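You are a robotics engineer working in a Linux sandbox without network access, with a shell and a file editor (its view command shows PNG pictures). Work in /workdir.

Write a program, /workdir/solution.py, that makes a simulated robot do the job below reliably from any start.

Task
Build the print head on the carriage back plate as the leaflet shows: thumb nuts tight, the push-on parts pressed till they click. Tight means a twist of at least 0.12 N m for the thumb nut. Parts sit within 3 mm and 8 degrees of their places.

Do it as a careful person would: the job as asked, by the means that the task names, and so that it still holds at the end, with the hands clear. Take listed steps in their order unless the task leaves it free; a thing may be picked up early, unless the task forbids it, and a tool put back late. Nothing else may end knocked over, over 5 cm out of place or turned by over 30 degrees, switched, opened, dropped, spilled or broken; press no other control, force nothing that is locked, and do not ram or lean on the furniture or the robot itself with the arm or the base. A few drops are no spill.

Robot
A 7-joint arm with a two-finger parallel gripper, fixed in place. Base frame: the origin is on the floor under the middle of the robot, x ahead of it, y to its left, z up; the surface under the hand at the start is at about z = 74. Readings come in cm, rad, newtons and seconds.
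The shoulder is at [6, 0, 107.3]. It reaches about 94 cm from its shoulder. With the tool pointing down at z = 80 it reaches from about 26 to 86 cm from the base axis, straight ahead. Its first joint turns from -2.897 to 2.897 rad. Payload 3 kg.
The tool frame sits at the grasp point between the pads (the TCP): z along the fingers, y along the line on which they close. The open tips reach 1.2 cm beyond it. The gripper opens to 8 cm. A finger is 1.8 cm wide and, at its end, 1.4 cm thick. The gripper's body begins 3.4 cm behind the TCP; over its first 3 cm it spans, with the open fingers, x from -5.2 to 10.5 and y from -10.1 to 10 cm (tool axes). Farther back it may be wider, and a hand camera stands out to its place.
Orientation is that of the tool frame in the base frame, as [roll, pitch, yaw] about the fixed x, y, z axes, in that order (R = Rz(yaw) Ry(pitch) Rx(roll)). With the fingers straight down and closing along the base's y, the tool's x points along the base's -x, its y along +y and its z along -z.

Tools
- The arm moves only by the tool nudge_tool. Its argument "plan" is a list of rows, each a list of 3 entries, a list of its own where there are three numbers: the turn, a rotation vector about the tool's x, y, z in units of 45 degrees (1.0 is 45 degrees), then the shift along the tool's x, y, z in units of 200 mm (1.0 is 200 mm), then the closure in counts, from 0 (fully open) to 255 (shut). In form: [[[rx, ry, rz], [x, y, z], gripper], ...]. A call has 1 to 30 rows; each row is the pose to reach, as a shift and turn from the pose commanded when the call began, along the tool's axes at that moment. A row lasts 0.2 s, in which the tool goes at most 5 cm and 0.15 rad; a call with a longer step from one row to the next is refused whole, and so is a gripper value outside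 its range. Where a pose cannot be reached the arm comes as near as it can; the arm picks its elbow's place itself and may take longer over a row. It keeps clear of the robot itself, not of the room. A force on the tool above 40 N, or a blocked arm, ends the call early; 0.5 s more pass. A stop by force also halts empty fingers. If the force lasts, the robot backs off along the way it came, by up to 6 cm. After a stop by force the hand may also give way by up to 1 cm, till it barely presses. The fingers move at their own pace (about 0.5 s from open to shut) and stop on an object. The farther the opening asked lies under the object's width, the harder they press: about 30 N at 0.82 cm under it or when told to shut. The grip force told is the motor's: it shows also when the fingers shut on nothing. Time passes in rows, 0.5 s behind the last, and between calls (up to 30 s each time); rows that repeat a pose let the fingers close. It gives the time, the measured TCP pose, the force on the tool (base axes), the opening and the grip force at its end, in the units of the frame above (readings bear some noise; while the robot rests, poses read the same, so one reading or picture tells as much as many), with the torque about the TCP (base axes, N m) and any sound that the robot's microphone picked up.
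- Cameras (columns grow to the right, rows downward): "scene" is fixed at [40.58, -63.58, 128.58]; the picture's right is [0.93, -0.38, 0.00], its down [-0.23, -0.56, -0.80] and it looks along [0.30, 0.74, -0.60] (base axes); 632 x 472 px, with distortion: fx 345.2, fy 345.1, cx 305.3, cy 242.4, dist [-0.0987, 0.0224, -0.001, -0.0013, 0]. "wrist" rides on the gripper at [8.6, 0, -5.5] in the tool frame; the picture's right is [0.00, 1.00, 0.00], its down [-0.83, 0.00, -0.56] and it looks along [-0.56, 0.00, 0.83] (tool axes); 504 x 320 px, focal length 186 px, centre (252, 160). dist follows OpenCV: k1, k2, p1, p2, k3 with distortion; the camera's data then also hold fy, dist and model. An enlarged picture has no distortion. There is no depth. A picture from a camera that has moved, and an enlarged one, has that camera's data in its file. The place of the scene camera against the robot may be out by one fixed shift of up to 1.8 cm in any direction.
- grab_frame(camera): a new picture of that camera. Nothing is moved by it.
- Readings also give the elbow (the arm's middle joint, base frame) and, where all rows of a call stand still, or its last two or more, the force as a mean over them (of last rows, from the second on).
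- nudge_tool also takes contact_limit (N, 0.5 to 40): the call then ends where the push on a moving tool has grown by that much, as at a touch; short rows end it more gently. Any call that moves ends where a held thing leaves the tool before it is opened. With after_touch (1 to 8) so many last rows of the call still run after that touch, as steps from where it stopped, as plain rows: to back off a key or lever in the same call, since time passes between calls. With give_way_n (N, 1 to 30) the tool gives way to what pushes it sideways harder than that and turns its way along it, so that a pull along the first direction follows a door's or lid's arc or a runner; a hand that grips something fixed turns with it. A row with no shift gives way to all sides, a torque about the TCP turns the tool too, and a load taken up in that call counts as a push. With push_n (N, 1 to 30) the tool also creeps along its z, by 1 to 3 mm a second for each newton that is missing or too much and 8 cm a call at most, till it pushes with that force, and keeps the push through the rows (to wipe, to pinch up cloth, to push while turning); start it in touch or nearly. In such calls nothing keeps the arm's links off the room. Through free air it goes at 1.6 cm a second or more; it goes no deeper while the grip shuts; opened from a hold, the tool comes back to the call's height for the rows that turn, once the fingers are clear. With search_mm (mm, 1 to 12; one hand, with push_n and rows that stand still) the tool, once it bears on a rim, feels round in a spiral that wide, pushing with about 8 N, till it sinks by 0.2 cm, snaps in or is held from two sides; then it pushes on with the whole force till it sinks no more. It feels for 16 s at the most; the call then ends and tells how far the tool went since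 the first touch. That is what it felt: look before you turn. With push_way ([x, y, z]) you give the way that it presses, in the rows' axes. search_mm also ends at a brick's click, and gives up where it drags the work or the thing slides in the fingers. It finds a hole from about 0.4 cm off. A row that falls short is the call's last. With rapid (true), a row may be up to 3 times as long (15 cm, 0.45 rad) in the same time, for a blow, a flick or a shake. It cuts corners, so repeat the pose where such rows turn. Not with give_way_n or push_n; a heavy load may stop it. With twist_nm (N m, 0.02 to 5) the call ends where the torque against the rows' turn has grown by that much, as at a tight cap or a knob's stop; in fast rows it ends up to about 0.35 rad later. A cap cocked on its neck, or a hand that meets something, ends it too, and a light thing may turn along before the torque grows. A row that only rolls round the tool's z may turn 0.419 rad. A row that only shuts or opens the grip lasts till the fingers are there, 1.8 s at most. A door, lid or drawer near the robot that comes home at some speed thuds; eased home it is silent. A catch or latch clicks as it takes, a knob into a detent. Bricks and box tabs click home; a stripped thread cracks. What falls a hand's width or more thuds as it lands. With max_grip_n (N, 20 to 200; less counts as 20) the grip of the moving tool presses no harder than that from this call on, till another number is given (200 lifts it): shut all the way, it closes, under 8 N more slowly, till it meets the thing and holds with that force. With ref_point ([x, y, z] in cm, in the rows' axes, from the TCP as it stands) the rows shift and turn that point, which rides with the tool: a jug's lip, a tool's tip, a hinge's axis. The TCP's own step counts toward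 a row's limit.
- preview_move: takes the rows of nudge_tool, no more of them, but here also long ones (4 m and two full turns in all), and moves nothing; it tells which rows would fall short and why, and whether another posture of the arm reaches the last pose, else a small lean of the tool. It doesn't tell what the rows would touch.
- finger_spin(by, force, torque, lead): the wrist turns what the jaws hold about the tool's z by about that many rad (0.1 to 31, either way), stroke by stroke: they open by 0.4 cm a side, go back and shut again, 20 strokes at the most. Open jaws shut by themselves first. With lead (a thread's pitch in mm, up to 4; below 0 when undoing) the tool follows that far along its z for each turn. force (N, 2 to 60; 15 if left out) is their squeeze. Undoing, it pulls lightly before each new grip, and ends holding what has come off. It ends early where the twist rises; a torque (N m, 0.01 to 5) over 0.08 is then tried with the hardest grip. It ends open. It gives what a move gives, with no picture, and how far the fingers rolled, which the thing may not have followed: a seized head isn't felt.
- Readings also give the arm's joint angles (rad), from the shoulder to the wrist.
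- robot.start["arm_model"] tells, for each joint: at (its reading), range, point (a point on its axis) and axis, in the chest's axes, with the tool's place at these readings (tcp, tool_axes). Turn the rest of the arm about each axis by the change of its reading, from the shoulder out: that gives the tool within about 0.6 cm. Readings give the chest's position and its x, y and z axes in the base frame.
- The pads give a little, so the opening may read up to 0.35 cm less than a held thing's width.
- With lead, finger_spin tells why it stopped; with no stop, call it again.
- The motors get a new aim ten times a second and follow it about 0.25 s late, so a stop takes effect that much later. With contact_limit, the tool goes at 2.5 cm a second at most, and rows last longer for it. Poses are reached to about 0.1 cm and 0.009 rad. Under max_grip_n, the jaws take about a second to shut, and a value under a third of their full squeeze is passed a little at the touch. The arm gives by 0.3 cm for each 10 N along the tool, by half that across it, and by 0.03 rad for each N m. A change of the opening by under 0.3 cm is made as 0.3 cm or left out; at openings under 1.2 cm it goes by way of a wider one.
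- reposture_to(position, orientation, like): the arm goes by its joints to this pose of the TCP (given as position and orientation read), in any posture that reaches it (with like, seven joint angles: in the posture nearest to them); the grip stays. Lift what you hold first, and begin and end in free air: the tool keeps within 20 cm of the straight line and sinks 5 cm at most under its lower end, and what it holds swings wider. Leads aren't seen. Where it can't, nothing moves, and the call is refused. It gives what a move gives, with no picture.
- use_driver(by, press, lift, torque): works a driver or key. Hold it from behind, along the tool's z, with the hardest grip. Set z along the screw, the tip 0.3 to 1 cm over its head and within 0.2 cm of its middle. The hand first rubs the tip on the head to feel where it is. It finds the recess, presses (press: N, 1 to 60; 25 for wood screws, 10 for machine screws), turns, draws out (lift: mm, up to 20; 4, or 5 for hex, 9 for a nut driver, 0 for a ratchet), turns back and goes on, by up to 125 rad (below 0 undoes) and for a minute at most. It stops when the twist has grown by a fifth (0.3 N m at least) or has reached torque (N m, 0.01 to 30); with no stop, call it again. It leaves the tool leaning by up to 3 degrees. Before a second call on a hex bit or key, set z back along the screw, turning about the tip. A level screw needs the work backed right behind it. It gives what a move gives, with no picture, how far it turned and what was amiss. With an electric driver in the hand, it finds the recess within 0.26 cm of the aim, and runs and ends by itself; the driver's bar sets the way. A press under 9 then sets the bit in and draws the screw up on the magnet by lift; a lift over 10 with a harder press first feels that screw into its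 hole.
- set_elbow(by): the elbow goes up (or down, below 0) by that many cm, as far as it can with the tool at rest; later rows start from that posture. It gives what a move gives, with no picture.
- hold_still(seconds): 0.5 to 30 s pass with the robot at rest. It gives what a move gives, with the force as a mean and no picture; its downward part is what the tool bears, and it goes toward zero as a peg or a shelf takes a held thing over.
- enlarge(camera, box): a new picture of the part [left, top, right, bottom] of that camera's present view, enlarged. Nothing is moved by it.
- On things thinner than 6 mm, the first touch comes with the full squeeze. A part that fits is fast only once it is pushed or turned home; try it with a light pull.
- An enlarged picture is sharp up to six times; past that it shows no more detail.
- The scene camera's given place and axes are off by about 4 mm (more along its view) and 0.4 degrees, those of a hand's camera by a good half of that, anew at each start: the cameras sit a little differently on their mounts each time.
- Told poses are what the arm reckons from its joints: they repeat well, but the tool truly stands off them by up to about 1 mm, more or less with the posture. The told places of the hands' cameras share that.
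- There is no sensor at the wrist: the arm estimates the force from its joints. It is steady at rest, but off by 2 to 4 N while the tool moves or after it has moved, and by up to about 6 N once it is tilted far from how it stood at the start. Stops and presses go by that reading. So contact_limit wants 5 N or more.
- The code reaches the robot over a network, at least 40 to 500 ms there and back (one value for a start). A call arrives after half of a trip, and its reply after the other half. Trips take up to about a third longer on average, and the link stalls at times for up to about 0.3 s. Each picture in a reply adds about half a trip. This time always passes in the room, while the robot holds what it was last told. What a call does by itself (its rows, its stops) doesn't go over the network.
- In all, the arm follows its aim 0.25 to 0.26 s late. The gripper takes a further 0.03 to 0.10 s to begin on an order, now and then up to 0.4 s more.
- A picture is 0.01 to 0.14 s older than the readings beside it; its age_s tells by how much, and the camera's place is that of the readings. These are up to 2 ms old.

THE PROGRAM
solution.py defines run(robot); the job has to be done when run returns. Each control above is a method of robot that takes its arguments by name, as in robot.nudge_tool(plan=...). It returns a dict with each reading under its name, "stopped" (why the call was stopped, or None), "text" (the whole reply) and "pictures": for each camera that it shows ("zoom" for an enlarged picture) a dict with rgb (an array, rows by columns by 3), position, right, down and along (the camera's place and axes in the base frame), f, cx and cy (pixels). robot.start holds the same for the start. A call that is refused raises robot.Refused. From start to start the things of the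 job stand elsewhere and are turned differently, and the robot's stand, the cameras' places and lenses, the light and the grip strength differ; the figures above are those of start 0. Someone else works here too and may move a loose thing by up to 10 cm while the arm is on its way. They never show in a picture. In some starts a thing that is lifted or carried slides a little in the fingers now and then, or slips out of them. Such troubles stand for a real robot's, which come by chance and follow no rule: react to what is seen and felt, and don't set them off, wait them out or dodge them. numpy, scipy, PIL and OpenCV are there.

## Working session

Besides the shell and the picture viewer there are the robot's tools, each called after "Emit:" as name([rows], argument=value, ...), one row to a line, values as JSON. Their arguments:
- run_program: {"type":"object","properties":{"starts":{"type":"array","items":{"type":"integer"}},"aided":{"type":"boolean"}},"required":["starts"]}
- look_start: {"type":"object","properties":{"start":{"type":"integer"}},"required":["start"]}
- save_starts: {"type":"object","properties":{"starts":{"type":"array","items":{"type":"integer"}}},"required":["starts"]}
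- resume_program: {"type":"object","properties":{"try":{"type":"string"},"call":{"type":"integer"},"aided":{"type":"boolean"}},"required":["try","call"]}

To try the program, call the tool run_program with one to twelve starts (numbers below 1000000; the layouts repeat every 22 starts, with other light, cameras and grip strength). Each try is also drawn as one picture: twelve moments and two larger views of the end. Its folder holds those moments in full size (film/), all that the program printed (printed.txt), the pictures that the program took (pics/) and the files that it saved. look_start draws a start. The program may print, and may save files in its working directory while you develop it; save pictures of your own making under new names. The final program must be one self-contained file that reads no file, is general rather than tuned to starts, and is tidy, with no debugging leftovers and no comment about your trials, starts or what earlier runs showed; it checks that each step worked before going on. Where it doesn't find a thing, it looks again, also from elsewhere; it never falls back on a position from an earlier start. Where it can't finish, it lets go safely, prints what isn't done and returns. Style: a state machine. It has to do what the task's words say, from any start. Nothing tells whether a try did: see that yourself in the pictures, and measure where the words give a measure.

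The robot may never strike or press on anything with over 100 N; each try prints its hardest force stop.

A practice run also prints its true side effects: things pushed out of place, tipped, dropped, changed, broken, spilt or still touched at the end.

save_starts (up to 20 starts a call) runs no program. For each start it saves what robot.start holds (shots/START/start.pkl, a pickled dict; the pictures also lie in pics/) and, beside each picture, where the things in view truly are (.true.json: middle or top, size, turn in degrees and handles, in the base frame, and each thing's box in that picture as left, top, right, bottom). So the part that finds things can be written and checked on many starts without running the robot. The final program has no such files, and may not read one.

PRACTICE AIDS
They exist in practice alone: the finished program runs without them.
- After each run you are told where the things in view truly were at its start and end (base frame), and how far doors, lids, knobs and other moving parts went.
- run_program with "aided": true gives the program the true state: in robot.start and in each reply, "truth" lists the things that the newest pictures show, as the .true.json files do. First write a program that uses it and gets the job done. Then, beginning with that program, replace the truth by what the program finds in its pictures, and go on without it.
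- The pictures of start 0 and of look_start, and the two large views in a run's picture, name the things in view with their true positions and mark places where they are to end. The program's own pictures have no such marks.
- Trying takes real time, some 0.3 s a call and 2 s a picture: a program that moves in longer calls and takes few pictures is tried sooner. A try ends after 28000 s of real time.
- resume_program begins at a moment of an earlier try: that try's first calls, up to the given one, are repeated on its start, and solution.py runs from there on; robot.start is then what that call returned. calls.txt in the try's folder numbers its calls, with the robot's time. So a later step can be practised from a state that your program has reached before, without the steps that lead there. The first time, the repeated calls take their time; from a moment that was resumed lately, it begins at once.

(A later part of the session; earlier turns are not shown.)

Emit:
run_program(starts=[200,201,202,203,204,205,206,207,208,209,210,211])

```text
start 200: the program ran to its end; ended at 970 s after 475 calls; force stops 0; side effects: none; picture: runs/037_start200/film.png
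truly, at the start (base frame, cm): carriage wheel middle [65.5, 36.1, 74.5], turned 178.0 degrees; carriage wheel middle [77.6, 29.6, 74.5], turned -101.0 degrees; carriage wheel middle [73.0, 27.5, 74.5], turned 136.0 degrees; wheel spacer middle [59.7, 32.6, 74.5], turned 94.0 degrees; carriage wheel middle [42.8, 33.1, 74.5], turned -20.0 degrees; carriage front plate middle [61.3, -1.5, 75.4], turned 107.0 degrees; hot end middle [39.6, 8.9, 75.1], turned 127.0 degrees; hot end fan middle [72.5, 21.5, 74.5], turned -90.0 degrees; thumb nut middle [76.2, 50.7, 74.6], turned 126.0 degrees; thumb nut middle [59.1, 41.2, 74.6], turned 123.0 degrees; thumb nut middle [70.0, 11.7, 74.6], turned -131.0 degrees; thumb nut middle [72.4, 38.5, 74.6], turned 162.0 degrees; hot end clamp middle [69.6, 17.5, 74.5], turned -180.0 degrees; fan shroud middle [74.5, -2.5, 76.3], turned -119.0 degrees; fan guard middle [77.2, 15.4, 74.4], turned 75.0 degrees; yellow air duct middle [51.5, 16.0, 75.1], turned -159.0 degrees
truly, at the end (base frame, cm): carriage front plate middle [60.6, 21.6, 78.4], turned -90.0 degrees; hot end middle [61.2, 21.7, 79.2], turned -91.0 degrees; hot end fan middle [61.1, 21.6, 81.5], turned 180.0 degrees; thumb nut middle [58.0, 16.0, 78.8], turned -53.0 degrees; thumb nut middle [64.0, 17.0, 78.8], turned 97.0 degrees; thumb nut middle [58.0, 27.2, 78.8], turned -144.0 degrees; thumb nut middle [64.0, 26.2, 78.8], turned 165.0 degrees; fan shroud middle [61.1, 21.6, 80.4], turned -90.0 degrees; fan guard middle [61.1, 21.6, 82.4], turned 90.0 degrees; yellow air duct middle [57.3, 23.8, 79.2], turned -90.0 degrees; green air duct middle [57.3, 19.4, 79.2], turned -90.0 degrees; carriage back plate middle [61.0, 21.6, 76.7], turned -90.0 degrees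; print head leaflet middle [91.9, 21.5, 87.3], turned -90.0 degrees; fan cover middle [61.5, -17.5, 76.9], turned -180.0 degrees
The print head is built.
done 20 real 3148 cpu 88

start 201: the program ran to its end; ended at 993 s after 524 calls; force stops 0; side effects: none; picture: runs/037_start201/film.png
truly, at the start (base frame, cm): carriage wheel middle [25.0, 39.3, 74.5], turned -51.0 degrees; carriage wheel middle [27.3, 56.0, 74.5], turned 80.0 degrees; carriage wheel middle [21.2, 43.5, 74.5], turned -123.0 degrees; carriage wheel middle [30.8, 59.3, 74.5], turned 135.0 degrees; carriage front plate middle [50.2, 27.5, 75.4], turned -60.0 degrees; hot end middle [36.4, 30.5, 75.1], turned -27.0 degrees; hot end fan middle [34.9, 39.4, 74.5], turned -46.0 degrees; thumb nut middle [51.2, 41.5, 74.6], turned -21.0 degrees; thumb nut middle [30.3, 45.8, 74.6], turned 47.0 degrees; thumb nut middle [22.1, 51.6, 74.6], turned -119.0 degrees; thumb nut middle [48.8, 66.0, 74.6], turned -26.0 degrees; hot end clamp middle [39.8, 72.4, 74.5], turned -92.0 degrees; fan shroud middle [56.5, 58.4, 76.3], turned 101.0 degrees; fan guard middle [32.2, 81.6, 74.4], turned 24.0 degrees; yellow air duct middle [72.2, 44.5, 75.1], turned -1.0 degrees; green air duct middle [58.8, 41.8, 75.1], turned 147.0 degrees
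truly, at the end (base frame, cm): carriage front plate middle [41.7, 51.0, 78.4], turned -45.0 degrees; hot end middle [42.2, 51.5, 79.2], turned -46.0 degrees; hot end fan middle [42.1, 51.4, 81.5], turned 45.0 degrees; thumb nut middle [47.4, 50.2, 78.8], turned -9.0 degrees; thumb nut middle [36.0, 53.2, 78.8], turned 99.0 degrees; thumb nut middle [40.9, 56.7, 78.8], turned -114.0 degrees; thumb nut middle [43.9, 45.3, 78.8], turned -37.0 degrees; hot end clamp middle [44.1, 53.4, 79.4], turned 135.0 degrees; fan shroud middle [42.1, 51.4, 80.4], turned 135.0 degrees; fan guard middle [42.1, 51.4, 82.4], turned -135.0 degrees; yellow air duct middle [37.9, 50.2, 79.2], turned -45.0 degrees; green air duct middle [40.9, 47.2, 79.2], turned -45.0 degrees; carriage back plate middle [42.1, 51.3, 76.7], turned -45.0 degrees; print head leaflet middle [63.9, 73.1, 87.3], turned -45.0 degrees; fan cover middle [70.0, 24.0, 76.9], turned -135.0 degrees
The print head is built.
done 20 real 3312 cpu 92

start 202: the program ran to its end; ended at 908 s after 480 calls; force stops 0; side effects: none; picture: runs/037_start202/film.png
truly, at the start (base frame, cm): wheel spacer middle [65.3, -2.4, 74.5], turned -86.0 degrees; carriage wheel middle [41.3, 25.6, 74.5], turned 25.0 degrees; wheel spacer middle [44.7, 20.6, 74.5], turned -70.0 degrees; carriage wheel middle [69.0, 21.8, 74.5], turned -124.0 degrees; carriage wheel middle [51.4, 17.3, 74.5], turned -11.0 degrees; wheel spacer middle [48.8, 22.2, 74.5], turned -132.0 degrees; carriage wheel middle [81.8, 35.3, 74.5], turned 24.0 degrees; carriage front plate middle [37.4, -3.4, 75.4], turned -73.0 degrees; hot end middle [70.5, -4.2, 75.1], turned 159.0 degrees; hot end fan middle [57.2, 24.4, 74.5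], turned 113.0 degrees; thumb nut middle [38.6, 19.3, 74.6], turned -30.0 degrees; thumb nut middle [63.4, 25.8, 74.6], turned 135.0 degrees; thumb nut middle [74.1, 5.1, 74.6], turned 112.0 degrees; thumb nut middle [54.4, 29.8, 74.6], turned 80.0 degrees; hot end clamp middle [77.8, -1.5, 74.5], turned 57.0 degrees; fan shroud middle [64.9, 32.8, 76.3], turned 64.0 degrees
truly, at the end (base frame, cm): carriage wheel middle [58.0, 17.2, 76.5], turned 12.0 degrees; carriage front plate middle [60.5, 11.5, 78.4], turned -90.0 degrees; hot end middle [61.1, 11.5, 79.2], turned -90.0 degrees; hot end fan middle [61.0, 11.5, 81.5], turned -91.0 degrees; thumb nut middle [64.0, 16.1, 78.8], turned -45.0 degrees; thumb nut middle [58.0, 17.1, 78.8], turned 75.0 degrees; thumb nut middle [63.9, 6.9, 78.8], turned 134.0 degrees; thumb nut middle [57.9, 5.9, 78.8], turned 69.0 degrees; hot end clamp middle [63.8, 11.5, 79.4], turned 90.0 degrees; fan shroud middle [61.0, 11.5, 80.4], turned -91.0 degrees; fan guard middle [61.0, 11.5, 82.4], turned -91.0 degrees; yellow air duct middle [57.2, 13.7, 79.2], turned -90.0 degrees; green air duct middle [57.1, 9.4, 79.2], turned -90.0 degrees; carriage back plate middle [61.0, 11.5, 76.7], turned -90.0 degrees; print head leaflet middle [92.1, 9.9, 87.3], turned -90.0 degrees; fan cover middle [61.5, -27.5, 76.9], turned -180.0 degrees
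The print head is built.
done 20 real 3046 cpu 79

start 203: the program ran to its end; ended at 859 s after 449 calls; force stops 0; side effects: none; picture: runs/037_start203/film.png
truly, at the start (base frame, cm): carriage wheel middle [71.2, -1.9, 74.5], turned -57.0 degrees; wheel spacer middle [45.8, 12.7, 74.5], turned 140.0 degrees; carriage wheel middle [49.4, 24.9, 74.5], turned -27.0 degrees; carriage wheel middle [49.9, 8.1, 74.5], turned 70.0 degrees; wheel spacer middle [49.5, 20.1, 74.5], turned -19.0 degrees; carriage wheel middle [64.4, 24.4, 74.5], turned 176.0 degrees; carriage front plate middle [52.7, -13.0, 75.4], turned -92.0 degrees; hot end middle [75.4, 21.2, 75.1], turned 135.0 degrees; hot end fan middle [75.0, 12.8, 74.5], turned -167.0 degrees; thumb nut middle [42.8, -0.4, 74.6], turned -1.0 degrees; thumb nut middle [71.5, 3.2, 74.6], turned -67.0 degrees; thumb nut middle [44.0, 18.1, 74.6], turned -53.0 degrees; thumb nut middle [59.7, 24.2, 74.6], turned 161.0 degrees; hot end clamp middle [61.9, -14.7, 74.5], turned 71.0 degrees; fan shroud middle [45.1, -25.6, 76.3], turned -4.0 degrees; fan guard middle [34.6, 15.8, 74.4], turned 64.0 degrees
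truly, at the end (base frame, cm): carriage front plate middle [60.6, 6.5, 78.4], turned -90.0 degrees; hot end middle [61.3, 6.6, 79.2], turned -91.0 degrees; hot end fan middle [61.2, 6.5, 81.5], turned 90.0 degrees; thumb nut middle [64.1, 11.2, 78.9], turned -164.0 degrees; thumb nut middle [58.1, 1.0, 78.8], turned -158.0 degrees; thumb nut middle [64.1, 2.0, 78.8], turned -68.0 degrees; thumb nut middle [58.1, 12.2, 78.8], turned 154.0 degrees; hot end clamp middle [63.9, 6.5, 79.4], turned 90.0 degrees; fan shroud middle [61.1, 6.5, 80.4], turned -90.0 degrees; fan guard middle [61.1, 6.5, 82.4], turned 90.0 degrees; yellow air duct middle [57.3, 8.7, 79.2], turned -90.0 degrees; green air duct middle [57.3, 4.4, 79.2], turned -90.0 degrees; carriage back plate middle [61.1, 6.6, 76.7], turned -90.0 degrees; print head leaflet middle [92.3, 5.8, 87.3], turned -90.0 degrees; fan cover middle [61.5, -32.5, 76.9], turned -180.0 degrees
The print head is built.
done 20 real 2890 cpu 98

start 204: the program ran to its end; ended at 1142 s after 556 calls; force stops 1, the hardest at 40 N; side effects: none; picture: runs/037_start204/film.png
truly, at the start (base frame, cm): wheel spacer middle [44.2, 66.7, 74.5], turned -124.0 degrees; carriage wheel middle [26.6, 53.0, 74.5], turned 20.0 degrees; wheel spacer middle [28.1, 63.2, 74.5], turned -32.0 degrees; carriage wheel middle [24.5, 69.9, 74.5], turned -103.0 degrees; wheel spacer middle [53.5, 64.0, 74.5], turned 97.0 degrees; carriage wheel middle [42.1, 78.1, 74.5], turned 55.0 degrees; wheel spacer middle [30.8, 44.4, 74.5], turned -126.0 degrees; carriage wheel middle [29.3, 48.9, 74.5], turned -143.0 degrees; carriage front plate middle [52.7, 42.1, 75.4], turned -45.0 degrees; hot end middle [65.2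, 59.8, 75.1], turned -125.0 degrees; hot end fan middle [41.1, 34.2, 74.5], turned -42.0 degrees; thumb nut middle [36.0, 70.2, 74.6], turned -2.0 degrees; thumb nut middle [45.2, 74.2, 74.6], turned 154.0 degrees; thumb nut middle [36.0, 48.8, 74.6], turned -130.0 degrees; thumb nut middle [52.7, 68.7, 74.6], turned 30.0 degrees; hot end clamp middle [56.5, 50.6, 74.5], turned -41.0 degrees
truly, at the end (base frame, cm): carriage front plate middle [41.8, 58.1, 78.4], turned -45.0 degrees; hot end middle [42.3, 58.5, 79.2], turned -45.0 degrees; hot end fan middle [42.2, 58.4, 81.5], turned 45.0 degrees; thumb nut middle [40.9, 63.8, 78.8], turned -20.0 degrees; thumb nut middle [43.9, 52.3, 78.8], turned -12.0 degrees; thumb nut middle [47.4, 57.3, 78.8], turned -98.0 degrees; thumb nut middle [36.0, 60.3, 78.8], turned -121.0 degrees; hot end clamp middle [44.1, 60.4, 79.4], turned -45.0 degrees; fan shroud middle [42.1, 58.4, 80.4], turned 135.0 degrees; fan guard middle [42.1, 58.4, 82.4], turned 135.0 degrees; yellow air duct middle [37.9, 57.3, 79.2], turned -45.0 degrees; green air duct middle [41.0, 54.2, 79.2], turned -45.0 degrees; carriage back plate middle [42.1, 58.4, 76.7], turned -45.0 degrees; print head leaflet middle [60.6, 84.5, 87.3], turned -45.0 degrees; fan cover middle [70.0, 31.1, 76.9], turned -135.0 degrees
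The print head is built.
done 20 real 3535 cpu 96

start 205: the program ran to its end; ended at 992 s after 468 calls; force stops 0; side effects: none; picture: runs/037_start205/film.png
truly, at the start (base frame, cm): carriage wheel middle [34.1, 37.3, 74.5], turned 62.0 degrees; wheel spacer middle [51.8, 53.2, 74.5], turned 115.0 degrees; carriage wheel middle [27.1, 51.9, 74.5], turned -177.0 degrees; carriage wheel middle [28.2, 61.6, 74.5], turned -105.0 degrees; carriage wheel middle [37.0, 43.4, 74.5], turned -160.0 degrees; carriage front plate middle [51.0, 32.7, 75.4], turned -97.0 degrees; hot end middle [28.8, 35.4, 75.1], turned -137.0 degrees; hot end fan middle [30.2, 75.4, 74.5], turned 55.0 degrees; thumb nut middle [47.2, 45.5, 74.6], turned -78.0 degrees; thumb nut middle [30.8, 40.7, 74.6], turned -83.0 degrees; hot end clamp middle [70.5, 49.5, 74.5], turned -80.0 degrees; fan shroud middle [57.2, 50.2, 76.3], turned -24.0 degrees; fan guard middle [39.4, 68.9, 74.4], turned -40.0 degrees; yellow air duct middle [61.7, 42.3, 75.1], turned -30.0 degrees; green air duct middle [74.5, 44.4, 75.1], turned -154.0 degrees; fan cover middle [66.5, 27.6, 76.9], turned -135.0 degrees
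truly, at the end (base frame, cm): carriage front plate middle [38.2, 54.6, 78.4], turned -45.0 degrees; hot end middle [38.7, 55.0, 79.2], turned -45.0 degrees; hot end fan middle [38.6, 54.9, 81.5], turned 45.0 degrees; thumb nut middle [32.5, 56.7, 78.8], turned -79.0 degrees; thumb nut middle [37.4, 60.3, 78.8], turned -120.0 degrees; thumb nut middle [43.9, 53.8, 78.8], turned -68.0 degrees; thumb nut middle [40.4, 48.8, 78.8], turned 166.0 degrees; fan shroud middle [38.6, 54.9, 80.4], turned -45.0 degrees; fan guard middle [38.6, 54.9, 82.4], turned -45.0 degrees; yellow air duct middle [34.4, 53.8, 79.2], turned -45.0 degrees; green air duct middle [37.4, 50.7, 79.2], turned -45.0 degrees; carriage back plate middle [38.5, 54.9, 76.7], turned -45.0 degrees; print head leaflet middle [57.9, 79.1, 87.3], turned -44.0 degrees; fan cover middle [66.5, 27.6, 76.9], turned -135.0 degrees
The print head is built.
done 20 real 3186 cpu 89

start 206: the program ran to its end; ended at 914 s after 472 calls; force stops 0; side effects: none; picture: runs/037_start206/film.png
truly, at the start (base frame, cm): wheel spacer middle [60.8, 30.0, 74.5], turned 39.0 degrees; carriage wheel middle [48.8, 31.3, 74.5], turned 77.0 degrees; wheel spacer middle [56.7, 0.0, 74.5], turned -84.0 degrees; carriage wheel middle [65.2, 31.9, 74.5], turned 179.0 degrees; wheel spacer middle [61.6, 35.9, 74.5], turned -79.0 degrees; carriage wheel middle [64.7, 26.2, 74.5], turned 64.0 degrees; wheel spacer middle [52.4, 8.7, 74.5], turned 156.0 degrees; carriage wheel middle [69.4, 17.6, 74.5], turned -113.0 degrees; carriage front plate middle [58.0, -9.1, 75.4], turned -90.0 degrees; hot end middle [70.8, 6.2, 75.1], turned -51.0 degrees; hot end fan middle [76.1, 16.1, 74.5], turned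 68.0 degrees; thumb nut middle [42.3, 26.5, 74.6], turned 16.0 degrees; thumb nut middle [35.4, 23.8, 74.6], turned 7.0 degrees; thumb nut middle [70.6, 24.6, 74.6], turned 72.0 degrees; thumb nut middle [44.6, 14.9, 74.6], turned -132.0 degrees; hot end clamp middle [78.5, 5.8, 74.5], turned 118.0 degrees
truly, at the end (base frame, cm): carriage wheel middle [58.0, 5.8, 76.5], turned 0.0 degrees; carriage front plate middle [60.6, 11.4, 78.4], turned -90.0 degrees; hot end middle [61.2, 11.4, 79.2], turned -90.0 degrees; hot end fan middle [61.1, 11.4, 81.5], turned 180.0 degrees; thumb nut middle [64.1, 16.1, 78.8], turned -1.0 degrees; thumb nut middle [58.1, 5.9, 78.8], turned -23.0 degrees; thumb nut middle [58.1, 17.1, 78.8], turned 59.0 degrees; thumb nut middle [64.1, 6.9, 78.8], turned -145.0 degrees; hot end clamp middle [63.9, 11.4, 79.4], turned 90.0 degrees; fan shroud middle [61.1, 11.4, 80.4], turned -90.0 degrees; fan guard middle [61.1, 11.4, 82.4], turned 90.0 degrees; yellow air duct middle [57.3, 13.6, 79.2], turned -91.0 degrees; green air duct middle [57.3, 9.3, 79.2], turned -90.0 degrees; carriage back plate middle [61.1, 11.5, 76.7], turned -90.0 degrees; print head leaflet middle [91.9, 11.5, 87.3], turned -90.0 degrees; fan cover middle [61.5, -27.5, 76.9], turned -180.0 degrees
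The print head is built.
done 20 real 3074 cpu 88

start 207: the program ran to its end; ended at 1079 s after 586 calls; force stops 1, the hardest at 40 N; side effects: none; picture: runs/037_start207/film.png
truly, at the start (base frame, cm): wheel spacer middle [37.2, 65.3, 74.5], turned -30.0 degrees; carriage wheel middle [14.9, 64.3, 74.5], turned -125.0 degrees; wheel spacer middle [39.0, 58.5, 74.5], turned -11.0 degrees; carriage wheel middle [4.3, 48.6, 74.5], turned 23.0 degrees; wheel spacer middle [45.8, 68.9, 74.5], turned 128.0 degrees; carriage wheel middle [37.5, 49.0, 74.5], turned 139.0 degrees; wheel spacer middle [33.5, 52.2, 74.5], turned -117.0 degrees; carriage wheel middle [36.4, 72.9, 74.5], turned 60.0 degrees; carriage front plate middle [42.4, 40.9, 75.4], turned 42.0 degrees; hot end middle [20.4, 50.1, 75.1], turned 30.0 degrees; hot end fan middle [24.8, 83.5, 74.5], turned -87.0 degrees; thumb nut middle [14.8, 74.0, 74.6], turned 30.0 degrees; thumb nut middle [11.1, 77.5, 74.6], turned -108.0 degrees; thumb nut middle [40.9, 75.2, 74.6], turned -96.0 degrees; thumb nut middle [40.9, 68.3, 74.6], turned -25.0 degrees; hot end clamp middle [46.5, 61.3, 74.5], turned -101.0 degrees
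truly, at the end (base frame, cm): carriage front plate middle [27.6, 65.2, 78.4], turned -45.0 degrees; hot end middle [28.1, 65.6, 79.2], turned -45.0 degrees; hot end fan middle [28.0, 65.6, 81.5], turned -45.0 degrees; thumb nut middle [26.8, 70.9, 78.8], turned 45.0 degrees; thumb nut middle [33.3, 64.4, 78.8], turned -131.0 degrees; thumb nut middle [29.8, 59.4, 78.8], turned -89.0 degrees; thumb nut middle [21.9, 67.3, 78.8], turned 35.0 degrees; hot end clamp middle [29.9, 67.5, 79.4], turned -45.0 degrees; fan shroud middle [28.0, 65.5, 80.4], turned 135.0 degrees; fan guard middle [28.0, 65.5, 82.4], turned -135.0 degrees; yellow air duct middle [23.7, 64.4, 79.2], turned -45.0 degrees; green air duct middle [26.8, 61.3, 79.2], turned -45.0 degrees; carriage back plate middle [27.9, 65.5, 76.7], turned -45.0 degrees; print head leaflet middle [49.0, 86.5, 87.3], turned -46.0 degrees; fan cover middle [55.9, 38.2, 76.9], turned -135.0 degrees
The print head is built.
done 20 real 3480 cpu 120

start 208: the program ran to its end; ended at 1000 s after 540 calls; force stops 0; side effects: none; picture: runs/037_start208/film.png
truly, at the start (base frame, cm): wheel spacer middle [3.5, 78.8, 74.5], turned 150.0 degrees; carriage wheel middle [6.8, 44.0, 74.5], turned 21.0 degrees; wheel spacer middle [-7.0, 60.8, 74.5], turned 29.0 degrees; carriage wheel middle [-10.4, 41.9, 74.5], turned 52.0 degrees; wheel spacer middle [22.2, 67.2, 74.5], turned -46.0 degrees; carriage wheel middle [7.7, 51.4, 74.5], turned -8.0 degrees; wheel spacer middle [18.8, 45.6, 74.5], turned 53.0 degrees; carriage wheel middle [-4.9, 76.0, 74.5], turned -171.0 degrees; carriage front plate middle [29.1, 57.3, 75.4], turned -1.0 degrees; hot end middle [30.2, 78.7, 75.1],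 turned -79.0 degrees; hot end fan middle [16.8, 52.3, 74.5], turned 71.0 degrees; thumb nut middle [-8.5, 53.3, 74.6], turned 5.0 degrees; thumb nut middle [18.1, 78.4, 74.6], turned 174.0 degrees; thumb nut middle [-7.9, 65.5, 74.6], turned -166.0 degrees; thumb nut middle [2.8, 39.2, 74.6], turned 67.0 degrees; hot end clamp middle [13.4, 71.9, 74.5], turned 173.0 degrees
truly, at the end (base frame, cm): carriage front plate middle [8.6, 60.6, 78.4], turned 0.0 degrees; hot end middle [8.7, 61.2, 79.2], turned 0.0 degrees; hot end fan middle [8.6, 61.0, 81.5], turned 0.0 degrees; thumb nut middle [3.0, 58.1, 78.9], turned 72.0 degrees; thumb nut middle [14.2, 58.1, 79.0], turned 94.0 degrees; thumb nut middle [4.0, 64.1, 78.8], turned 179.0 degrees; thumb nut middle [13.2, 64.1, 78.9], turned -130.0 degrees; fan shroud middle [8.6, 61.1, 80.4], turned -180.0 degrees; fan guard middle [8.6, 61.1, 82.4], turned 0.0 degrees; yellow air duct middle [6.5, 57.3, 79.2], turned 0.0 degrees; green air duct middle [10.8, 57.3, 79.2], turned 0.0 degrees; print head leaflet middle [8.5, 91.9, 87.3], turned 0.0 degrees; fan cover middle [47.5, 61.5, 76.9], turned -90.0 degrees
The print head is built.
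done 20 real 3274 cpu 115

start 209: the program ran to its end; ended at 895 s after 478 calls; force stops 2, the hardest at 40 N; side effects: none; picture: runs/037_start209/film.png
truly, at the start (base frame, cm): carriage wheel middle [62.1, 45.7, 74.5], turned 43.0 degrees; carriage wheel middle [34.6, 31.5, 74.5], turned -15.0 degrees; carriage wheel middle [24.1, 49.4, 74.5], turned 172.0 degrees; carriage wheel middle [51.1, 57.3, 74.5], turned -5.0 degrees; carriage front plate middle [59.8, 27.9, 75.4], turned -45.0 degrees; hot end middle [44.3, 25.2, 75.1], turned -145.0 degrees; hot end fan middle [43.0, 74.1, 74.5], turned -99.0 degrees; thumb nut middle [66.0, 42.4, 74.6], turned -109.0 degrees; thumb nut middle [40.8, 63.3, 74.6], turned 147.0 degrees; thumb nut middle [35.1, 42.3, 74.6], turned -90.0 degrees; thumb nut middle [29.1, 43.7, 74.6], turned -109.0 degrees; hot end clamp middle [58.2, 51.7, 74.5], turned -120.0 degrees; fan shroud middle [76.7, 34.0, 76.3], turned 67.0 degrees; fan guard middle [47.1, 61.2, 74.4], turned -131.0 degrees; yellow air duct middle [69.8, 33.0, 75.1], turned -45.0 degrees; green air duct middle [62.6, 14.5, 75.1], turned 178.0 degrees
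truly, at the end (base frame, cm): carriage front plate middle [48.8, 44.0, 78.4], turned -45.0 degrees; hot end middle [49.2, 44.5, 79.2], turned -46.0 degrees; hot end fan middle [49.1, 44.3, 81.5], turned -135.0 degrees; thumb nut middle [43.1, 46.1, 78.8], turned -78.0 degrees; thumb nut middle [48.0, 49.7, 78.8], turned 132.0 degrees; thumb nut middle [51.0, 38.2, 78.8], turned -45.0 degrees; thumb nut middle [54.5, 43.1, 78.8], turned -124.0 degrees; hot end clamp middle [51.1, 46.3, 79.4], turned 135.0 degrees; fan shroud middle [49.2, 44.3, 80.4], turned -45.0 degrees; fan guard middle [49.2, 44.3, 82.4], turned -45.0 degrees; yellow air duct middle [44.9, 43.2, 79.2], turned -45.0 degrees; green air duct middle [48.0, 40.1, 79.2], turned -45.0 degrees; carriage back plate middle [49.1, 44.3, 76.7], turned -45.0 degrees; print head leaflet middle [71.0, 66.0, 87.3], turned -45.0 degrees
The print head is built.
done 20 real 3052 cpu 86

start 210: the program ran to its end; ended at 978 s after 536 calls; force stops 0; side effects: none; picture: runs/037_start210/film.png
truly, at the start (base frame, cm): carriage wheel middle [76.7, 14.6, 74.5], turned 125.0 degrees; carriage wheel middle [44.8, 24.8, 74.5], turned 133.0 degrees; carriage wheel middle [50.4, 17.7, 74.5], turned 155.0 degrees; wheel spacer middle [51.4, -4.4, 74.5], turned -101.0 degrees; carriage wheel middle [57.6, 30.7, 74.5], turned -134.0 degrees; carriage front plate middle [61.9, -9.9, 75.4], turned -85.0 degrees; hot end middle [74.1, 33.5, 75.1], turned -165.0 degrees; hot end fan middle [41.4, -4.6, 74.5], turned 132.0 degrees; thumb nut middle [72.7, 5.9, 74.6], turned -151.0 degrees; thumb nut middle [72.2, 17.7, 74.6], turned -153.0 degrees; thumb nut middle [44.6, 6.6, 74.6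], turned -66.0 degrees; thumb nut middle [52.7, 5.4, 74.6], turned 97.0 degrees; hot end clamp middle [72.9, -4.0, 74.5], turned 5.0 degrees; fan shroud middle [76.6, -12.4, 76.3], turned 129.0 degrees; fan guard middle [61.8, 25.4, 74.4], turned 90.0 degrees; yellow air duct middle [76.4, 1.2, 75.1], turned 93.0 degrees
truly, at the end (base frame, cm): carriage wheel middle [58.1, 17.2, 76.5], turned 157.0 degrees; carriage front plate middle [60.6, 11.6, 78.4], turned -90.0 degrees; hot end middle [61.3, 11.6, 79.2], turned -179.0 degrees; hot end fan middle [61.2, 11.6, 81.5], turned -180.0 degrees; thumb nut middle [64.1, 7.0, 78.8], turned -112.0 degrees; thumb nut middle [58.1, 17.2, 78.8], turned -154.0 degrees; thumb nut middle [64.1, 16.2, 78.8], turned -61.0 degrees; thumb nut middle [58.1, 6.0, 78.8], turned 153.0 degrees; hot end clamp middle [63.9, 11.6, 79.4], turned 90.0 degrees; fan shroud middle [61.1, 11.6, 80.4], turned 90.0 degrees; fan guard middle [61.1, 11.6, 82.4], turned 0.0 degrees; yellow air duct middle [57.3, 13.8, 79.2], turned -90.0 degrees; green air duct middle [57.3, 9.4, 79.2], turned -90.0 degrees; carriage back plate middle [61.1, 11.6, 76.7], turned -90.0 degrees; print head leaflet middle [91.9, 11.5, 87.3], turned -90.0 degrees; fan cover middle [61.5, -27.5, 76.9], turned -180.0 degrees
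The print head is built.
done 20 real 3358 cpu 108

start 211: the program ran to its end; ended at 923 s after 483 calls; force stops 0; side effects: none; picture: runs/037_start211/film.png
truly, at the start (base frame, cm): wheel spacer middle [72.3, 20.9, 74.5], turned -174.0 degrees; carriage wheel middle [62.6, 36.5, 74.5], turned 14.0 degrees; wheel spacer middle [47.3, 22.8, 74.5], turned 167.0 degrees; carriage wheel middle [56.9, 31.6, 74.5], turned -28.0 degrees; carriage wheel middle [71.7, 12.0, 74.5], turned -140.0 degrees; wheel spacer middle [46.9, 2.5, 74.5], turned -180.0 degrees; carriage wheel middle [51.5, 31.2, 74.5], turned 51.0 degrees; carriage front plate middle [38.6, 6.1, 75.4], turned -88.0 degrees; hot end middle [50.2, -14.4, 75.1], turned -70.0 degrees; hot end fan middle [60.9, 1.8, 74.5], turned -106.0 degrees; thumb nut middle [51.0, 19.4, 74.6], turned 18.0 degrees; thumb nut middle [53.1, 4.1, 74.6], turned -75.0 degrees; thumb nut middle [73.6, 17.2, 74.6], turned -3.0 degrees; thumb nut middle [77.4, 9.9, 74.6], turned -13.0 degrees; hot end clamp middle [42.6, 24.8, 74.5], turned -76.0 degrees; fan shroud middle [69.3, -5.8, 76.3], turned 155.0 degrees
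truly, at the end (base frame, cm): carriage front plate middle [60.6, 16.6, 78.4], turned -90.0 degrees; hot end middle [61.3, 16.6, 79.2], turned -90.0 degrees; hot end fan middle [61.1, 16.6, 81.5], turned -90.0 degrees; thumb nut middle [58.1, 22.2, 78.8], turned 78.0 degrees; thumb nut middle [64.1, 21.2, 78.8], turned -60.0 degrees; thumb nut middle [58.1, 11.0, 78.8], turned -91.0 degrees; thumb nut middle [64.1, 12.0, 78.8], turned 32.0 degrees; hot end clamp middle [63.9, 16.6, 79.4], turned -90.0 degrees; fan shroud middle [61.1, 16.6, 80.4], turned 90.0 degrees; fan guard middle [61.1, 16.6, 82.4], turned 90.0 degrees; yellow air duct middle [57.3, 18.8, 79.2], turned -90.0 degrees; green air duct middle [57.3, 14.4, 79.2], turned -90.0 degrees; carriage back plate middle [61.1, 16.6, 76.7], turned -90.0 degrees; print head leaflet middle [91.9, 16.5, 87.3], turned -90.0 degrees; fan cover middle [61.5, -22.5, 76.9], turned -180.0 degrees
The print head is built.
done 20 real 3049 cpu 94
```

```bash
cd /workdir; for s in 200 201 202 203 204 205 206 207 208 209 210 211; do echo "== $s"; grep -E "LOST|back off|gone|examine|no room|lies otherwise|drag|nudge|push |thud|crack" runs/037_start$s/log.txt | cut -c1-150; grep -h -i -E "force on the tool (rose|above|exceed)|stopped.*40" runs/037_start$s/replies.txt | cut -c1-160; done
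```

```text
== 200
== 201
112 push touch [-.02 .00 2.55 -.002 -.002 .001]  row 8: touch
114 push 14 [-.02 .02 2.54 .000 -.002 .001] [-1.30 -.90 4.40]  
120 push touch [-.03 -.01 2.52 .000 -.002 -.002]  row 8: touch
123 push 14 [.02 -.00 1.07 .000 -.002 -.002] [-.20 -.80 .10]  
236 push touch [.01 .03 1.53 -.002 .006 .001]  row 11: touch
239 push 14 [.06 .06 -.01 .002 .004 .002] [-.20 1.50 6.00]  
== 202
152 push touch [.01 -.01 1.50 -.003 -.003 .004]  row 10: touch
154 push 14 [.05 -.04 .03 -.002 -.005 .004] [-1.40 -1.20 1.90]  
179 push touch [-.01 .02 1.57 -.001 -.001 .001]  row 11: touch
181 push 14 [-.01 -.03 .14 -.001 -.001 .001] [-.70 .50 1.80]  
227 push touch [.05 -.02 .01 .003 -.002 -.006]  
229 push 14 [.09 -.03 .00 .003 -.002 -.006] [-2.90 -1.10 5.30]  
== 203
== 204
40 gone spacer [44.25 66.42 74.50] 0.42
stopped in row 1: the force on the tool passed its limit at 40 N (the readings are from after the stop); the commanded pose is now the measured one
== 205
179 push touch [.04 .00 .02 -.000 .002 -.003]  
182 push 14 [.07 .04 .02 .002 .002 -.003] [-.40 -.40 5.40]  
== 206
256 nudge 0.43 [-.00 -.05 .43 -.002 .002 .002] [-3.00 -1.70 4.90]  
== 207
196 back off 3.28 [.01 .03 .06 .003 -.002 -.003] {'stops so far': '1, the hardest at 40 N'} row 6: the force on the tool passed its limit at 40 N (the
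252 nudge 2.21 [-.03 .04 2.21 .002 -.001 -.000] [-.40 -1.70 1.70] {'stops so far': '1, the hardest at 40 N'} 
614 LOST thumb nut [35.55 47.13 80.09] rel [18.32 -7.18 5.83] from [35.55 47.14 75.75] {'stops so far': '1, the hardest at 40 N'} row 2: the held thin
621 lies otherwise 0.74 28.75 2.85 [1.32 .90 .00 -.000 -.000 3.14] #84
842 gone clamp [46.48 61.10 74.47] 0.43
855 examine clamp [45.91 59.92 74.60] 0.66 0.92 [46.54 61.31 74.76] [.00 1.00 -.02] 74.26 #108 #109 #110
stopped in row 6: the force on the tool passed its limit at 40 N (the readings are from after the stop); the commanded pose is now the measured one
== 208
43 gone clamp [12.96 71.94 74.47] 0.41
267 push touch [.07 .03 .03 .000 .002 .001]  row 15: touch
270 push 14 [.07 .06 .03 .000 .001 .002] [.60 -2.10 5.70]  
== 209
stopped in row 1: the force on the tool passed its limit at 40 N (the readings are from after the stop); the commanded pose is now the measured one
stopped in row 1: the force on the tool passed its limit at 40 N (the readings are from after the stop); the commanded pose is now the measured one
== 210
108 push touch [.02 .07 2.54 .000 .002 .001]  row 9: touch
111 push 14 [.04 .01 .13 .000 .002 .001] [.40 -1.30 .10]  
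210 push touch [-.01 .00 1.56 .001 .001 -.002]  row 10: touch
213 push 14 [.00 .00 1.56 .001 .001 -.002] [-.60 -.60 4.20]  
732 LOST hot end [67.19 18.55 81.30] rel [-7.02 6.72 7.30] from [73.59 35.37 75.58]  row 7: the held thing left the tool
== 211
```

```bash
cd /workdir; grep -E "stroke|started|CHECK (thumb|front)|lower .* of 0.92|over" runs/037_start208/log.txt | sed -n '/CHECK front/,/xxxx/p' | cut -c1-170 | head -70
```

```text
261 CHECK front plate 0.84 [768.00] [.04 .08 .53 .005 -.001 -.001] #61
272 CHECK front plate 0.85 [765.00] [-.01 .09 -.02 .002 -.000 -.002] #63
284 over [.04 -.03 .08 .001 -.003 .003]
287 lower 0.47 of 0.92 [-.04 -.00 .47 .001 -.002 .003] [.90 -1.70 1.00]  row 12: touch
290 started 0.46 1.88 [1.10 -2.10 -.60]  
298 stroke 0.41 4.20 0 1.89 [.80 -1.70 -.70] [.25 -.18 -.01]  
303 stroke 0.41 0.02 1 1.89 [.00 -.90 -1.00] [.11 -.10 .13]  row 4: the torque grew by the amount asked
307 stroke 0.40 0.48 2 1.89 [-.20 -1.10 .00] [.09 -.26 .13]  row 6: the torque grew by the amount asked
309 CHECK thumb nut 0.88 [141.00] [-.01 .02 .50 -.002 -.004 .000] #68
316 stroke 0.45 4.20 0 1.88 [-.80 -.10 .00] [.01 -.13 .15]  
325 stroke 0.39 4.20 0 1.88 [.40 -1.80 -.30] [.16 -.09 .19]  
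334 stroke 0.34 4.20 0 1.88 [-.60 -.70 -1.00] [.07 -.33 .14]  
342 stroke 0.29 4.20 0 1.86 [1.40 -.10 -1.10] [.19 -.25 .13]  
349 stroke 0.23 4.19 0 1.88 [.00 -.60 1.00] [.14 -.09 -.02]  
354 stroke 0.23 -0.00 1 1.87 [-.20 -.30 .40] [.27 -.02 .32]  row 3: the torque grew by the amount asked
361 stroke 0.18 4.20 0 1.88 [.30 -1.50 -1.50] [.19 -.09 .05]  
369 stroke 0.13 4.20 0 1.88 [.70 -1.00 -.50] [.06 .00 .04]  
377 stroke 0.10 2.27 1 1.89 [-.20 -1.10 -.10] [.09 -.27 .15]  row 10: the torque grew by the amount asked
384 stroke 0.06 2.81 1 1.89 [.60 -.20 -.70] [-.04 -.13 .04]  row 11: the torque grew by the amount asked
389 stroke 0.06 0.13 2 1.89 [.10 -2.00 .60] [.34 -.13 .23]  row 5: the torque grew by the amount asked
391 CHECK thumb nut 0.97 [141.00] [.00 -.01 .08 .004 .002 .000] #70
413 over [-.04 -.03 -.03 .000 .002 -.002]
417 lower 0.45 of 0.92 [.01 .07 .45 .000 .002 -.002] [.00 -1.20 .00]  row 15: touch
420 started 0.46 1.89 [.20 -.60 -.20]  
428 stroke 0.40 4.50 0 1.89 [-.10 -.30 -1.10] [.08 -.20 .18]  
436 stroke 0.35 4.50 0 1.90 [1.40 -.70 -1.30] [-.03 -.24 .04]  
445 stroke 0.29 4.50 0 1.91 [.60 -.80 -.30] [.04 -.03 .14]  
453 stroke 0.23 4.50 0 1.88 [1.10 -1.80 -1.30] [.30 -.17 .08]  
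461 stroke 0.17 4.50 0 1.92 [.70 -1.10 -.60] [.19 -.10 .07]  
468 stroke 0.12 4.50 0 1.89 [.60 -1.10 -.20] [.09 -.13 .02]  
473 stroke 0.12 0.01 1 1.91 [.20 -2.20 .20] [.33 .02 .11]  row 5: the torque grew by the amount asked
477 stroke 0.12 0.05 2 1.91 [-1.20 -1.20 .30] [.10 -.13 .08]  row 5: the torque grew by the amount asked
479 CHECK thumb nut 0.92 [137.00] [.04 .05 .21 .004 -.003 .000] #75
496 over [.00 -.01 .02 .002 .003 -.003]
500 lower 0.47 of 0.92 [.01 .02 .47 .002 .003 -.003] [.10 -2.60 .40]  row 14: touch
503 started 0.46 1.91 [-.30 .30 -.10]  
510 stroke 0.41 4.00 0 1.91 [.30 -.40 -.40] [.11 -.06 -.10]  
517 stroke 0.36 4.00 0 1.88 [1.10 -.50 -1.00] [.05 -.04 .18]  
525 stroke 0.31 4.00 0 1.91 [1.00 .20 -.50] [.00 -.07 .25]  
532 stroke 0.26 4.00 0 1.90 [.90 -.90 -.20] [.19 -.02 .19]  
541 stroke 0.20 4.00 1 1.88 [-.30 -.60 -1.10] [.01 -.01 .28]  row 13: the torque grew by the amount asked
548 stroke 0.15 4.01 0 1.92 [.10 -1.10 -1.40] [.17 -.16 .07]  
556 stroke 0.10 4.00 0 1.89 [.00 -1.60 -.20] [.20 -.14 .13]  
561 stroke 0.10 0.00 1 1.89 [-.20 -.20 .60] [-.05 -.11 .32]  row 3: the torque grew by the amount asked
565 stroke 0.10 0.35 2 1.89 [.80 -.30 -.20] [.14 -.06 .23]  row 5: the torque grew by the amount asked
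568 CHECK thumb nut 0.91 [141.00] [.11 .05 .20 .004 -.004 -.000] #80
605 over [-.05 -.02 .00 .002 .004 .000]
609 lower 0.51 of 0.92 [.01 -.05 .51 .002 .004 .000] [.30 -1.10 -.10]  row 14: touch
612 started 0.46 1.88 [.10 -.40 -.40]  
618 stroke 0.44 1.46 1 1.88 [.20 -1.60 -1.00] [.21 .01 .15]  row 8: the torque grew by the amount asked
626 stroke 0.38 4.70 0 1.89 [-.10 -1.20 -.40] [.21 -.10 -.05]  
635 stroke 0.32 4.70 0 1.89 [.90 -1.60 -.40] [.18 -.13 .12]  
643 stroke 0.26 4.70 0 1.89 [-1.10 -1.40 -.10] [.00 -.12 .21]  
654 stroke 0.20 4.70 0 1.90 [.70 -1.00 -.80] [.17 -.06 .23]  
664 stroke 0.14 4.70 0 1.90 [.20 -.40 -1.00] [.06 -.27 .06]  
669 stroke 0.14 -0.00 1 1.90 [-.10 -1.60 -.30] [.05 -.09 .34]  row 3: the torque grew by the amount asked
672 stroke 0.14 -0.00 2 2.60 [.50 -.60 -.60] [.13 -.10 .22]  row 2: the torque grew by the amount asked
673 CHECK thumb nut 0.91 [141.00] [.04 .05 .17 .005 -.001 .000] #87
713 over [-.07 .02 -.02 -.002 -.005 .002]
820 over [-.02 .03 .02 -.003 -.002 -.002]
860 over [-.03 .02 .08 -.002 .001 .002]
890 over [.01 .05 .04 .006 .005 -.006]
917 over [-.11 .04 .01 .004 .003 .003]
954 over [.05 .02 .06 .004 .000 .003]
991 over [-.06 .08 -.02 .000 -.001 -.001]
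```

```bash
cd /workdir; for s in 203 200; do grep -E "stroke|started|CHECK (thumb|front)" runs/037_start$s/log.txt | sed -n '/CHECK front/,/xxxx/p' | cut -c1-130 | head -44; echo; done; for d in runs/03[3-7]*; do echo -n "$d: "; grep "CHECK thumb" $d/log.txt | sed 's/.*\] \[//' | awk '{printf "%s ",$3}'; echo; done
```

```text
239 CHECK front plate 0.84 [784.00] [.05 .04 -.01 .001 -.002 -.002] #56
260 started 0.46 1.89 [-.80 .00 -.20]  
267 stroke 0.41 4.06 0 1.89 [-2.40 -.20 .20] [.22 -.08 .16]  
274 stroke 0.35 4.06 0 1.89 [-1.30 -1.00 1.60] [.25 .15 -.01]  
282 stroke 0.30 4.05 0 1.92 [-2.50 -.70 -.40] [.17 -.11 .03]  
289 stroke 0.25 4.05 0 1.89 [-.50 -.40 1.00] [.16 -.04 .28]  
295 stroke 0.24 0.73 1 1.89 [-1.10 2.00 -.10] [.06 .10 .00]  row 6: the torque grew by the amount asked
300 stroke 0.19 4.05 0 1.92 [-1.50 .60 -.60] [.12 .04 -.18]  
307 stroke 0.14 4.06 0 1.89 [-1.10 .60 .50] [.05 .18 -.13]  
313 stroke 0.12 1.35 1 1.89 [-2.60 2.70 1.40] [.25 .20 .03]  row 8: the torque grew by the amount asked
317 stroke 0.12 0.13 2 1.92 [-2.40 .50 1.60] [.06 -.09 -.10]  row 4: the torque grew by the amount asked
319 CHECK thumb nut 0.97 [141.00] [.00 -.08 .18 -.003 -.002 .000] #61
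339 started 0.46 1.89 [-3.60 -.80 2.10]  
346 stroke 0.40 4.35 0 1.89 [-2.20 -.60 -.20] [.13 -.18 .01]  
353 stroke 0.35 4.36 0 1.89 [-4.50 -.60 -.20] [.10 .02 .00]  
360 stroke 0.29 4.36 0 1.92 [-4.50 -1.70 1.20] [.16 .22 -.01]  
368 stroke 0.24 4.36 0 1.89 [-3.10 -.30 .00] [.10 -.10 .07]  
377 stroke 0.18 4.36 0 1.89 [-2.70 -.20 .30] [.07 -.07 .01]  
385 stroke 0.13 4.35 0 1.92 [-1.30 -1.20 1.10] [.07 -.01 .19]  
394 stroke 0.07 4.36 0 1.92 [-2.60 -.10 .20] [.20 -.25 .07]  
401 stroke 0.02 4.36 0 1.89 [-1.80 1.30 .70] [.12 .02 -.04]  
409 stroke -0.02 3.07 1 1.89 [-2.10 1.80 .30] [-.16 -.31 .18]  row 12: the torque grew by the amount asked
414 stroke -0.02 0.09 2 1.92 [-1.50 .10 -.20] [.08 -.15 -.06]  row 5: the torque grew by the amount asked
416 CHECK thumb nut 0.98 [138.00] [.01 .00 .09 .002 -.001 -.000] #66
441 started 0.46 1.92 [-1.10 -.20 -.10]  
450 stroke 0.39 5.10 0 1.89 [-1.50 .80 1.10] [.09 .20 .00]  
458 stroke 0.33 5.11 0 1.89 [-.40 1.20 .00] [.04 -.09 -.07]  
466 stroke 0.26 5.10 0 1.92 [-1.50 1.40 .50] [.09 -.16 .05]  
474 stroke 0.23 2.26 1 1.92 [-.80 .90 .00] [-.19 -.07 .06]  row 10: the torque grew by the amount asked
481 stroke 0.17 5.10 0 1.92 [-.80 .40 -.40] [.08 .03 .05]  
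490 stroke 0.10 5.11 0 1.92 [-1.30 1.70 1.00] [.06 -.02 -.01]  
498 stroke 0.04 5.11 0 1.89 [-1.10 .60 .10] [.14 -.08 -.03]  
506 stroke -0.03 5.10 0 1.92 [-1.10 1.70 -.50] [-.05 -.22 .13]  
513 stroke -0.03 0.30 1 1.89 [-2.40 .50 1.10] [.02 -.20 -.02]  row 5: the torque grew by the amount asked
516 stroke -0.03 0.05 2 1.89 [-2.40 2.40 -.40] [-.03 -.12 .02]  row 5: the torque grew by the amount asked
519 CHECK thumb nut 0.92 [141.00] [.10 .09 .01 .002 .000 .000] #71
542 started 0.46 1.89 [-1.40 1.50 .70]  
549 stroke 0.40 4.55 0 1.89 [-1.20 1.80 2.00] [-.05 -.26 .09]  
557 stroke 0.34 4.55 0 1.89 [-2.20 1.60 -.80] [.05 -.08 .19]  
565 stroke 0.29 4.55 0 1.92 [-1.70 .30 .00] [.06 .01 -.02]  
574 stroke 0.23 4.55 0 1.89 [-2.30 -1.20 -.30] [.15 -.06 -.03]  
582 stroke 0.17 4.55 0 1.89 [-2.80 .90 .20] [.00 -.34 -.09]  
590 stroke 0.11 4.55 0 1.92 [-1.60 .40 .00] [.15 -.06 .11]  
599 stroke 0.05 4.55 0 1.89 [-2.60 1.10 -1.00] [.19 -.12 .14]  

262 CHECK front plate 0.84 [786.00] [.06 -.00 .00 -.004 -.004 -.000] #57
286 started 0.46 1.90 [.30 -1.10 .60]  
295 stroke 0.39 5.10 0 1.86 [-.80 -1.10 .80] [-.08 -.04 .27]  
306 stroke 0.33 5.10 0 1.90 [.30 -.40 .20] [-.02 -.26 .06]  
314 stroke 0.26 5.10 0 1.90 [.50 -.60 .60] [-.17 -.04 .16]  
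323 stroke 0.20 5.10 0 1.86 [-.10 .00 .70] [-.07 -.20 .28]  
332 stroke 0.13 5.10 0 1.86 [.80 -1.50 1.70] [.14 -.21 .19]  
341 stroke 0.07 5.10 0 1.90 [.00 1.40 2.00] [-.09 -.18 .12]  
350 stroke 0.00 5.10 0 1.90 [.40 .40 .90] [.08 -.04 .19]  
357 stroke -0.02 1.98 1 1.90 [-.60 -.70 1.40] [.04 .12 .14]  row 9: the torque grew by the amount asked
362 stroke -0.03 0.13 2 1.90 [.60 .40 4.20] [-.01 .24 .30]  row 5: the torque grew by the amount asked
364 CHECK thumb nut 0.91 [141.00] [.10 -.09 .08 -.002 -.002 -.000] #62
388 started 0.46 1.90 [-.80 .70 3.00]  
395 stroke 0.41 4.10 0 1.90 [-.20 .70 1.60] [-.08 -.06 .24]  
402 stroke 0.36 4.10 0 1.86 [.60 .00 .70] [-.04 .00 .13]  
410 stroke 0.30 4.10 0 1.86 [.60 .90 2.50] [.05 .16 .26]  
417 stroke 0.25 4.10 0 1.86 [-1.20 1.20 1.30] [-.25 -.09 .05]  
424 stroke 0.20 4.10 0 1.90 [-1.40 .60 1.30] [-.01 -.37 .25]  
434 stroke 0.15 4.10 0 1.90 [-1.80 .70 2.60] [.00 -.09 .17]  
441 stroke 0.09 4.10 0 1.90 [-2.10 1.40 1.10] [.00 -.10 .02]  
449 stroke 0.04 4.10 0 1.86 [-.90 .20 1.20] [.01 -.11 .21]  
454 stroke 0.04 0.00 1 2.58 [.00 .30 2.00] [-.08 -.12 .40]  row 2: the torque grew by the amount asked
456 CHECK thumb nut 0.93 [140.00] [.09 -.04 .14 -.004 -.005 .000] #67
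463 stroke 0.08 4.10 0 1.90 [-1.60 -1.70 2.30] [-.15 -.09 .49]  
472 stroke 0.03 4.09 0 1.90 [-1.30 1.00 1.90] [-.18 -.13 .34]  
478 stroke 0.03 0.31 1 1.90 [-.20 1.30 2.60] [.00 -.14 .36]  row 6: the torque grew by the amount asked
482 stroke 0.03 0.13 2 1.86 [-.10 1.80 2.30] [-.25 -.16 .25]  row 5: the torque grew by the amount asked
484 CHECK thumb nut 0.92 [139.00] [-.05 -.05 .07 -.001 -.002 -.000] #69
509 started 0.45 1.86 [.30 .20 1.60]  
518 stroke 0.39 5.10 0 1.86 [.00 1.00 -.10] [.00 .01 .23]  
526 stroke 0.32 5.10 0 1.90 [-.30 .20 -.30] [-.21 -.18 .01]  
534 stroke 0.26 5.11 0 1.90 [1.70 -1.10 .80] [.00 .03 .25]  
543 stroke 0.19 5.11 0 1.86 [-.70 -1.20 1.00] [.04 -.21 .04]  
551 stroke 0.13 5.11 0 1.86 [1.40 .70 .90] [.03 .07 .23]  
560 stroke 0.06 5.11 0 1.90 [-.70 .70 1.20] [-.02 .09 .26]  
569 stroke -0.00 4.87 1 1.86 [-1.40 .20 2.20] [-.11 -.04 .17]  row 16: the torque grew by the amount asked
575 stroke -0.00 0.30 2 1.86 [-1.60 2.70 1.40] [-.25 -.21 .11]  row 6: the torque grew by the amount asked
577 CHECK thumb nut 0.92 [141.00] [.12 -.02 .04 -.000 .003 -.000] #74
630 started 0.46 1.86 [1.40 .30 .90]  
636 stroke 0.41 4.30 0 1.86 [-.10 -1.10 1.80] [.08 -.26 .09]  
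644 stroke 0.35 4.30 0 1.90 [.00 -1.00 2.80] [-.06 -.07 .03]  
654 stroke 0.30 4.30 0 1.90 [-.60 -.30 .60] [-.12 -.13 .16]  
662 stroke 0.24 4.30 0 1.90 [.10 .90 1.00] [-.05 .08 .11]  
670 stroke 0.19 4.30 0 1.86 [-.70 .60 -1.00] [-.08 -.24 -.04]  

runs/033_start3: 
runs/034_start3: 
runs/035_start113: .04 .08 .08 .09 
runs/035_start139: .13 .12 .11 .12 .09 
runs/035_start141: .07 .07 .07 .01 
runs/035_start142: .01 .10 .06 .06 
runs/035_start162: -.03 .08 .03 .07 
runs/035_start167: .11 .13 -.02 .02 
runs/035_start171: .08 .05 .08 .08 .10 
runs/035_start6: .08 .15 .09 .10 .12 
runs/036_start142: 
runs/037_start200: .08 .14 .07 .04 .09 
runs/037_start201: .02 .09 .47 .03 .08 
runs/037_start202: .11 .09 .17 .08 
runs/037_start203: .18 .09 .01 .07 
runs/037_start204: .07 .08 .13 .00 .11 
runs/037_start205: .05 .03 .04 .09 
runs/037_start206: .03 .07 .03 .08 
runs/037_start207: .10 .04 .01 .08 
runs/037_start208: .50 .08 .21 .20 .17 
runs/037_start209: .09 .08 .11 .10 
runs/037_start210: .16 .05 .50 .09 .27 .04 .23 .08 
runs/037_start211: .10 .04 .06 .09 
```

```bash
cd /workdir; grep -l "finger_spin" runs/*/calls.txt | tr '\n' ' '; echo; grep -l -i "crack" runs/*/*.txt | head; for f in $(grep -l "finger_spin" runs/*/calls.txt | head -3); do echo $f; grep finger_spin $f | head -5 | cut -c1-250; done; ls dev; ls *.md *.txt 2>/dev/null
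```

```text
runs/012_start0/calls.txt 
runs/012_start0/calls.txt
207 349.5 s finger_spin
208 418.5 s finger_spin
209 472.5 s finger_spin
210 535.6 s finger_spin
211 605.7 s finger_spin
base.py
build.py
ed.py
final.py
lg
m_collect.py
m_note.py
m_reach.py
m_screw.py
mont.py
mount0.npy
mount0b.npy
t_18.py
t_bundle.py
t_cal.py
t_cal0.py
t_cal2.py
t_cams.py
t_checkz.py
t_det.py
t_det2.py
t_dims.py
t_dims2.py
t_feat.py
t_fin.py
t_fin2.py
t_hop.py
t_jam.py
t_jig.py
t_joints.py
t_leaf.py
t_lost.py
t_map.py
t_nut.py
t_ortho.py
t_rel.py
t_shares.py
t_sim.py
t_sp2.py
t_spacer.py
tools.py
```

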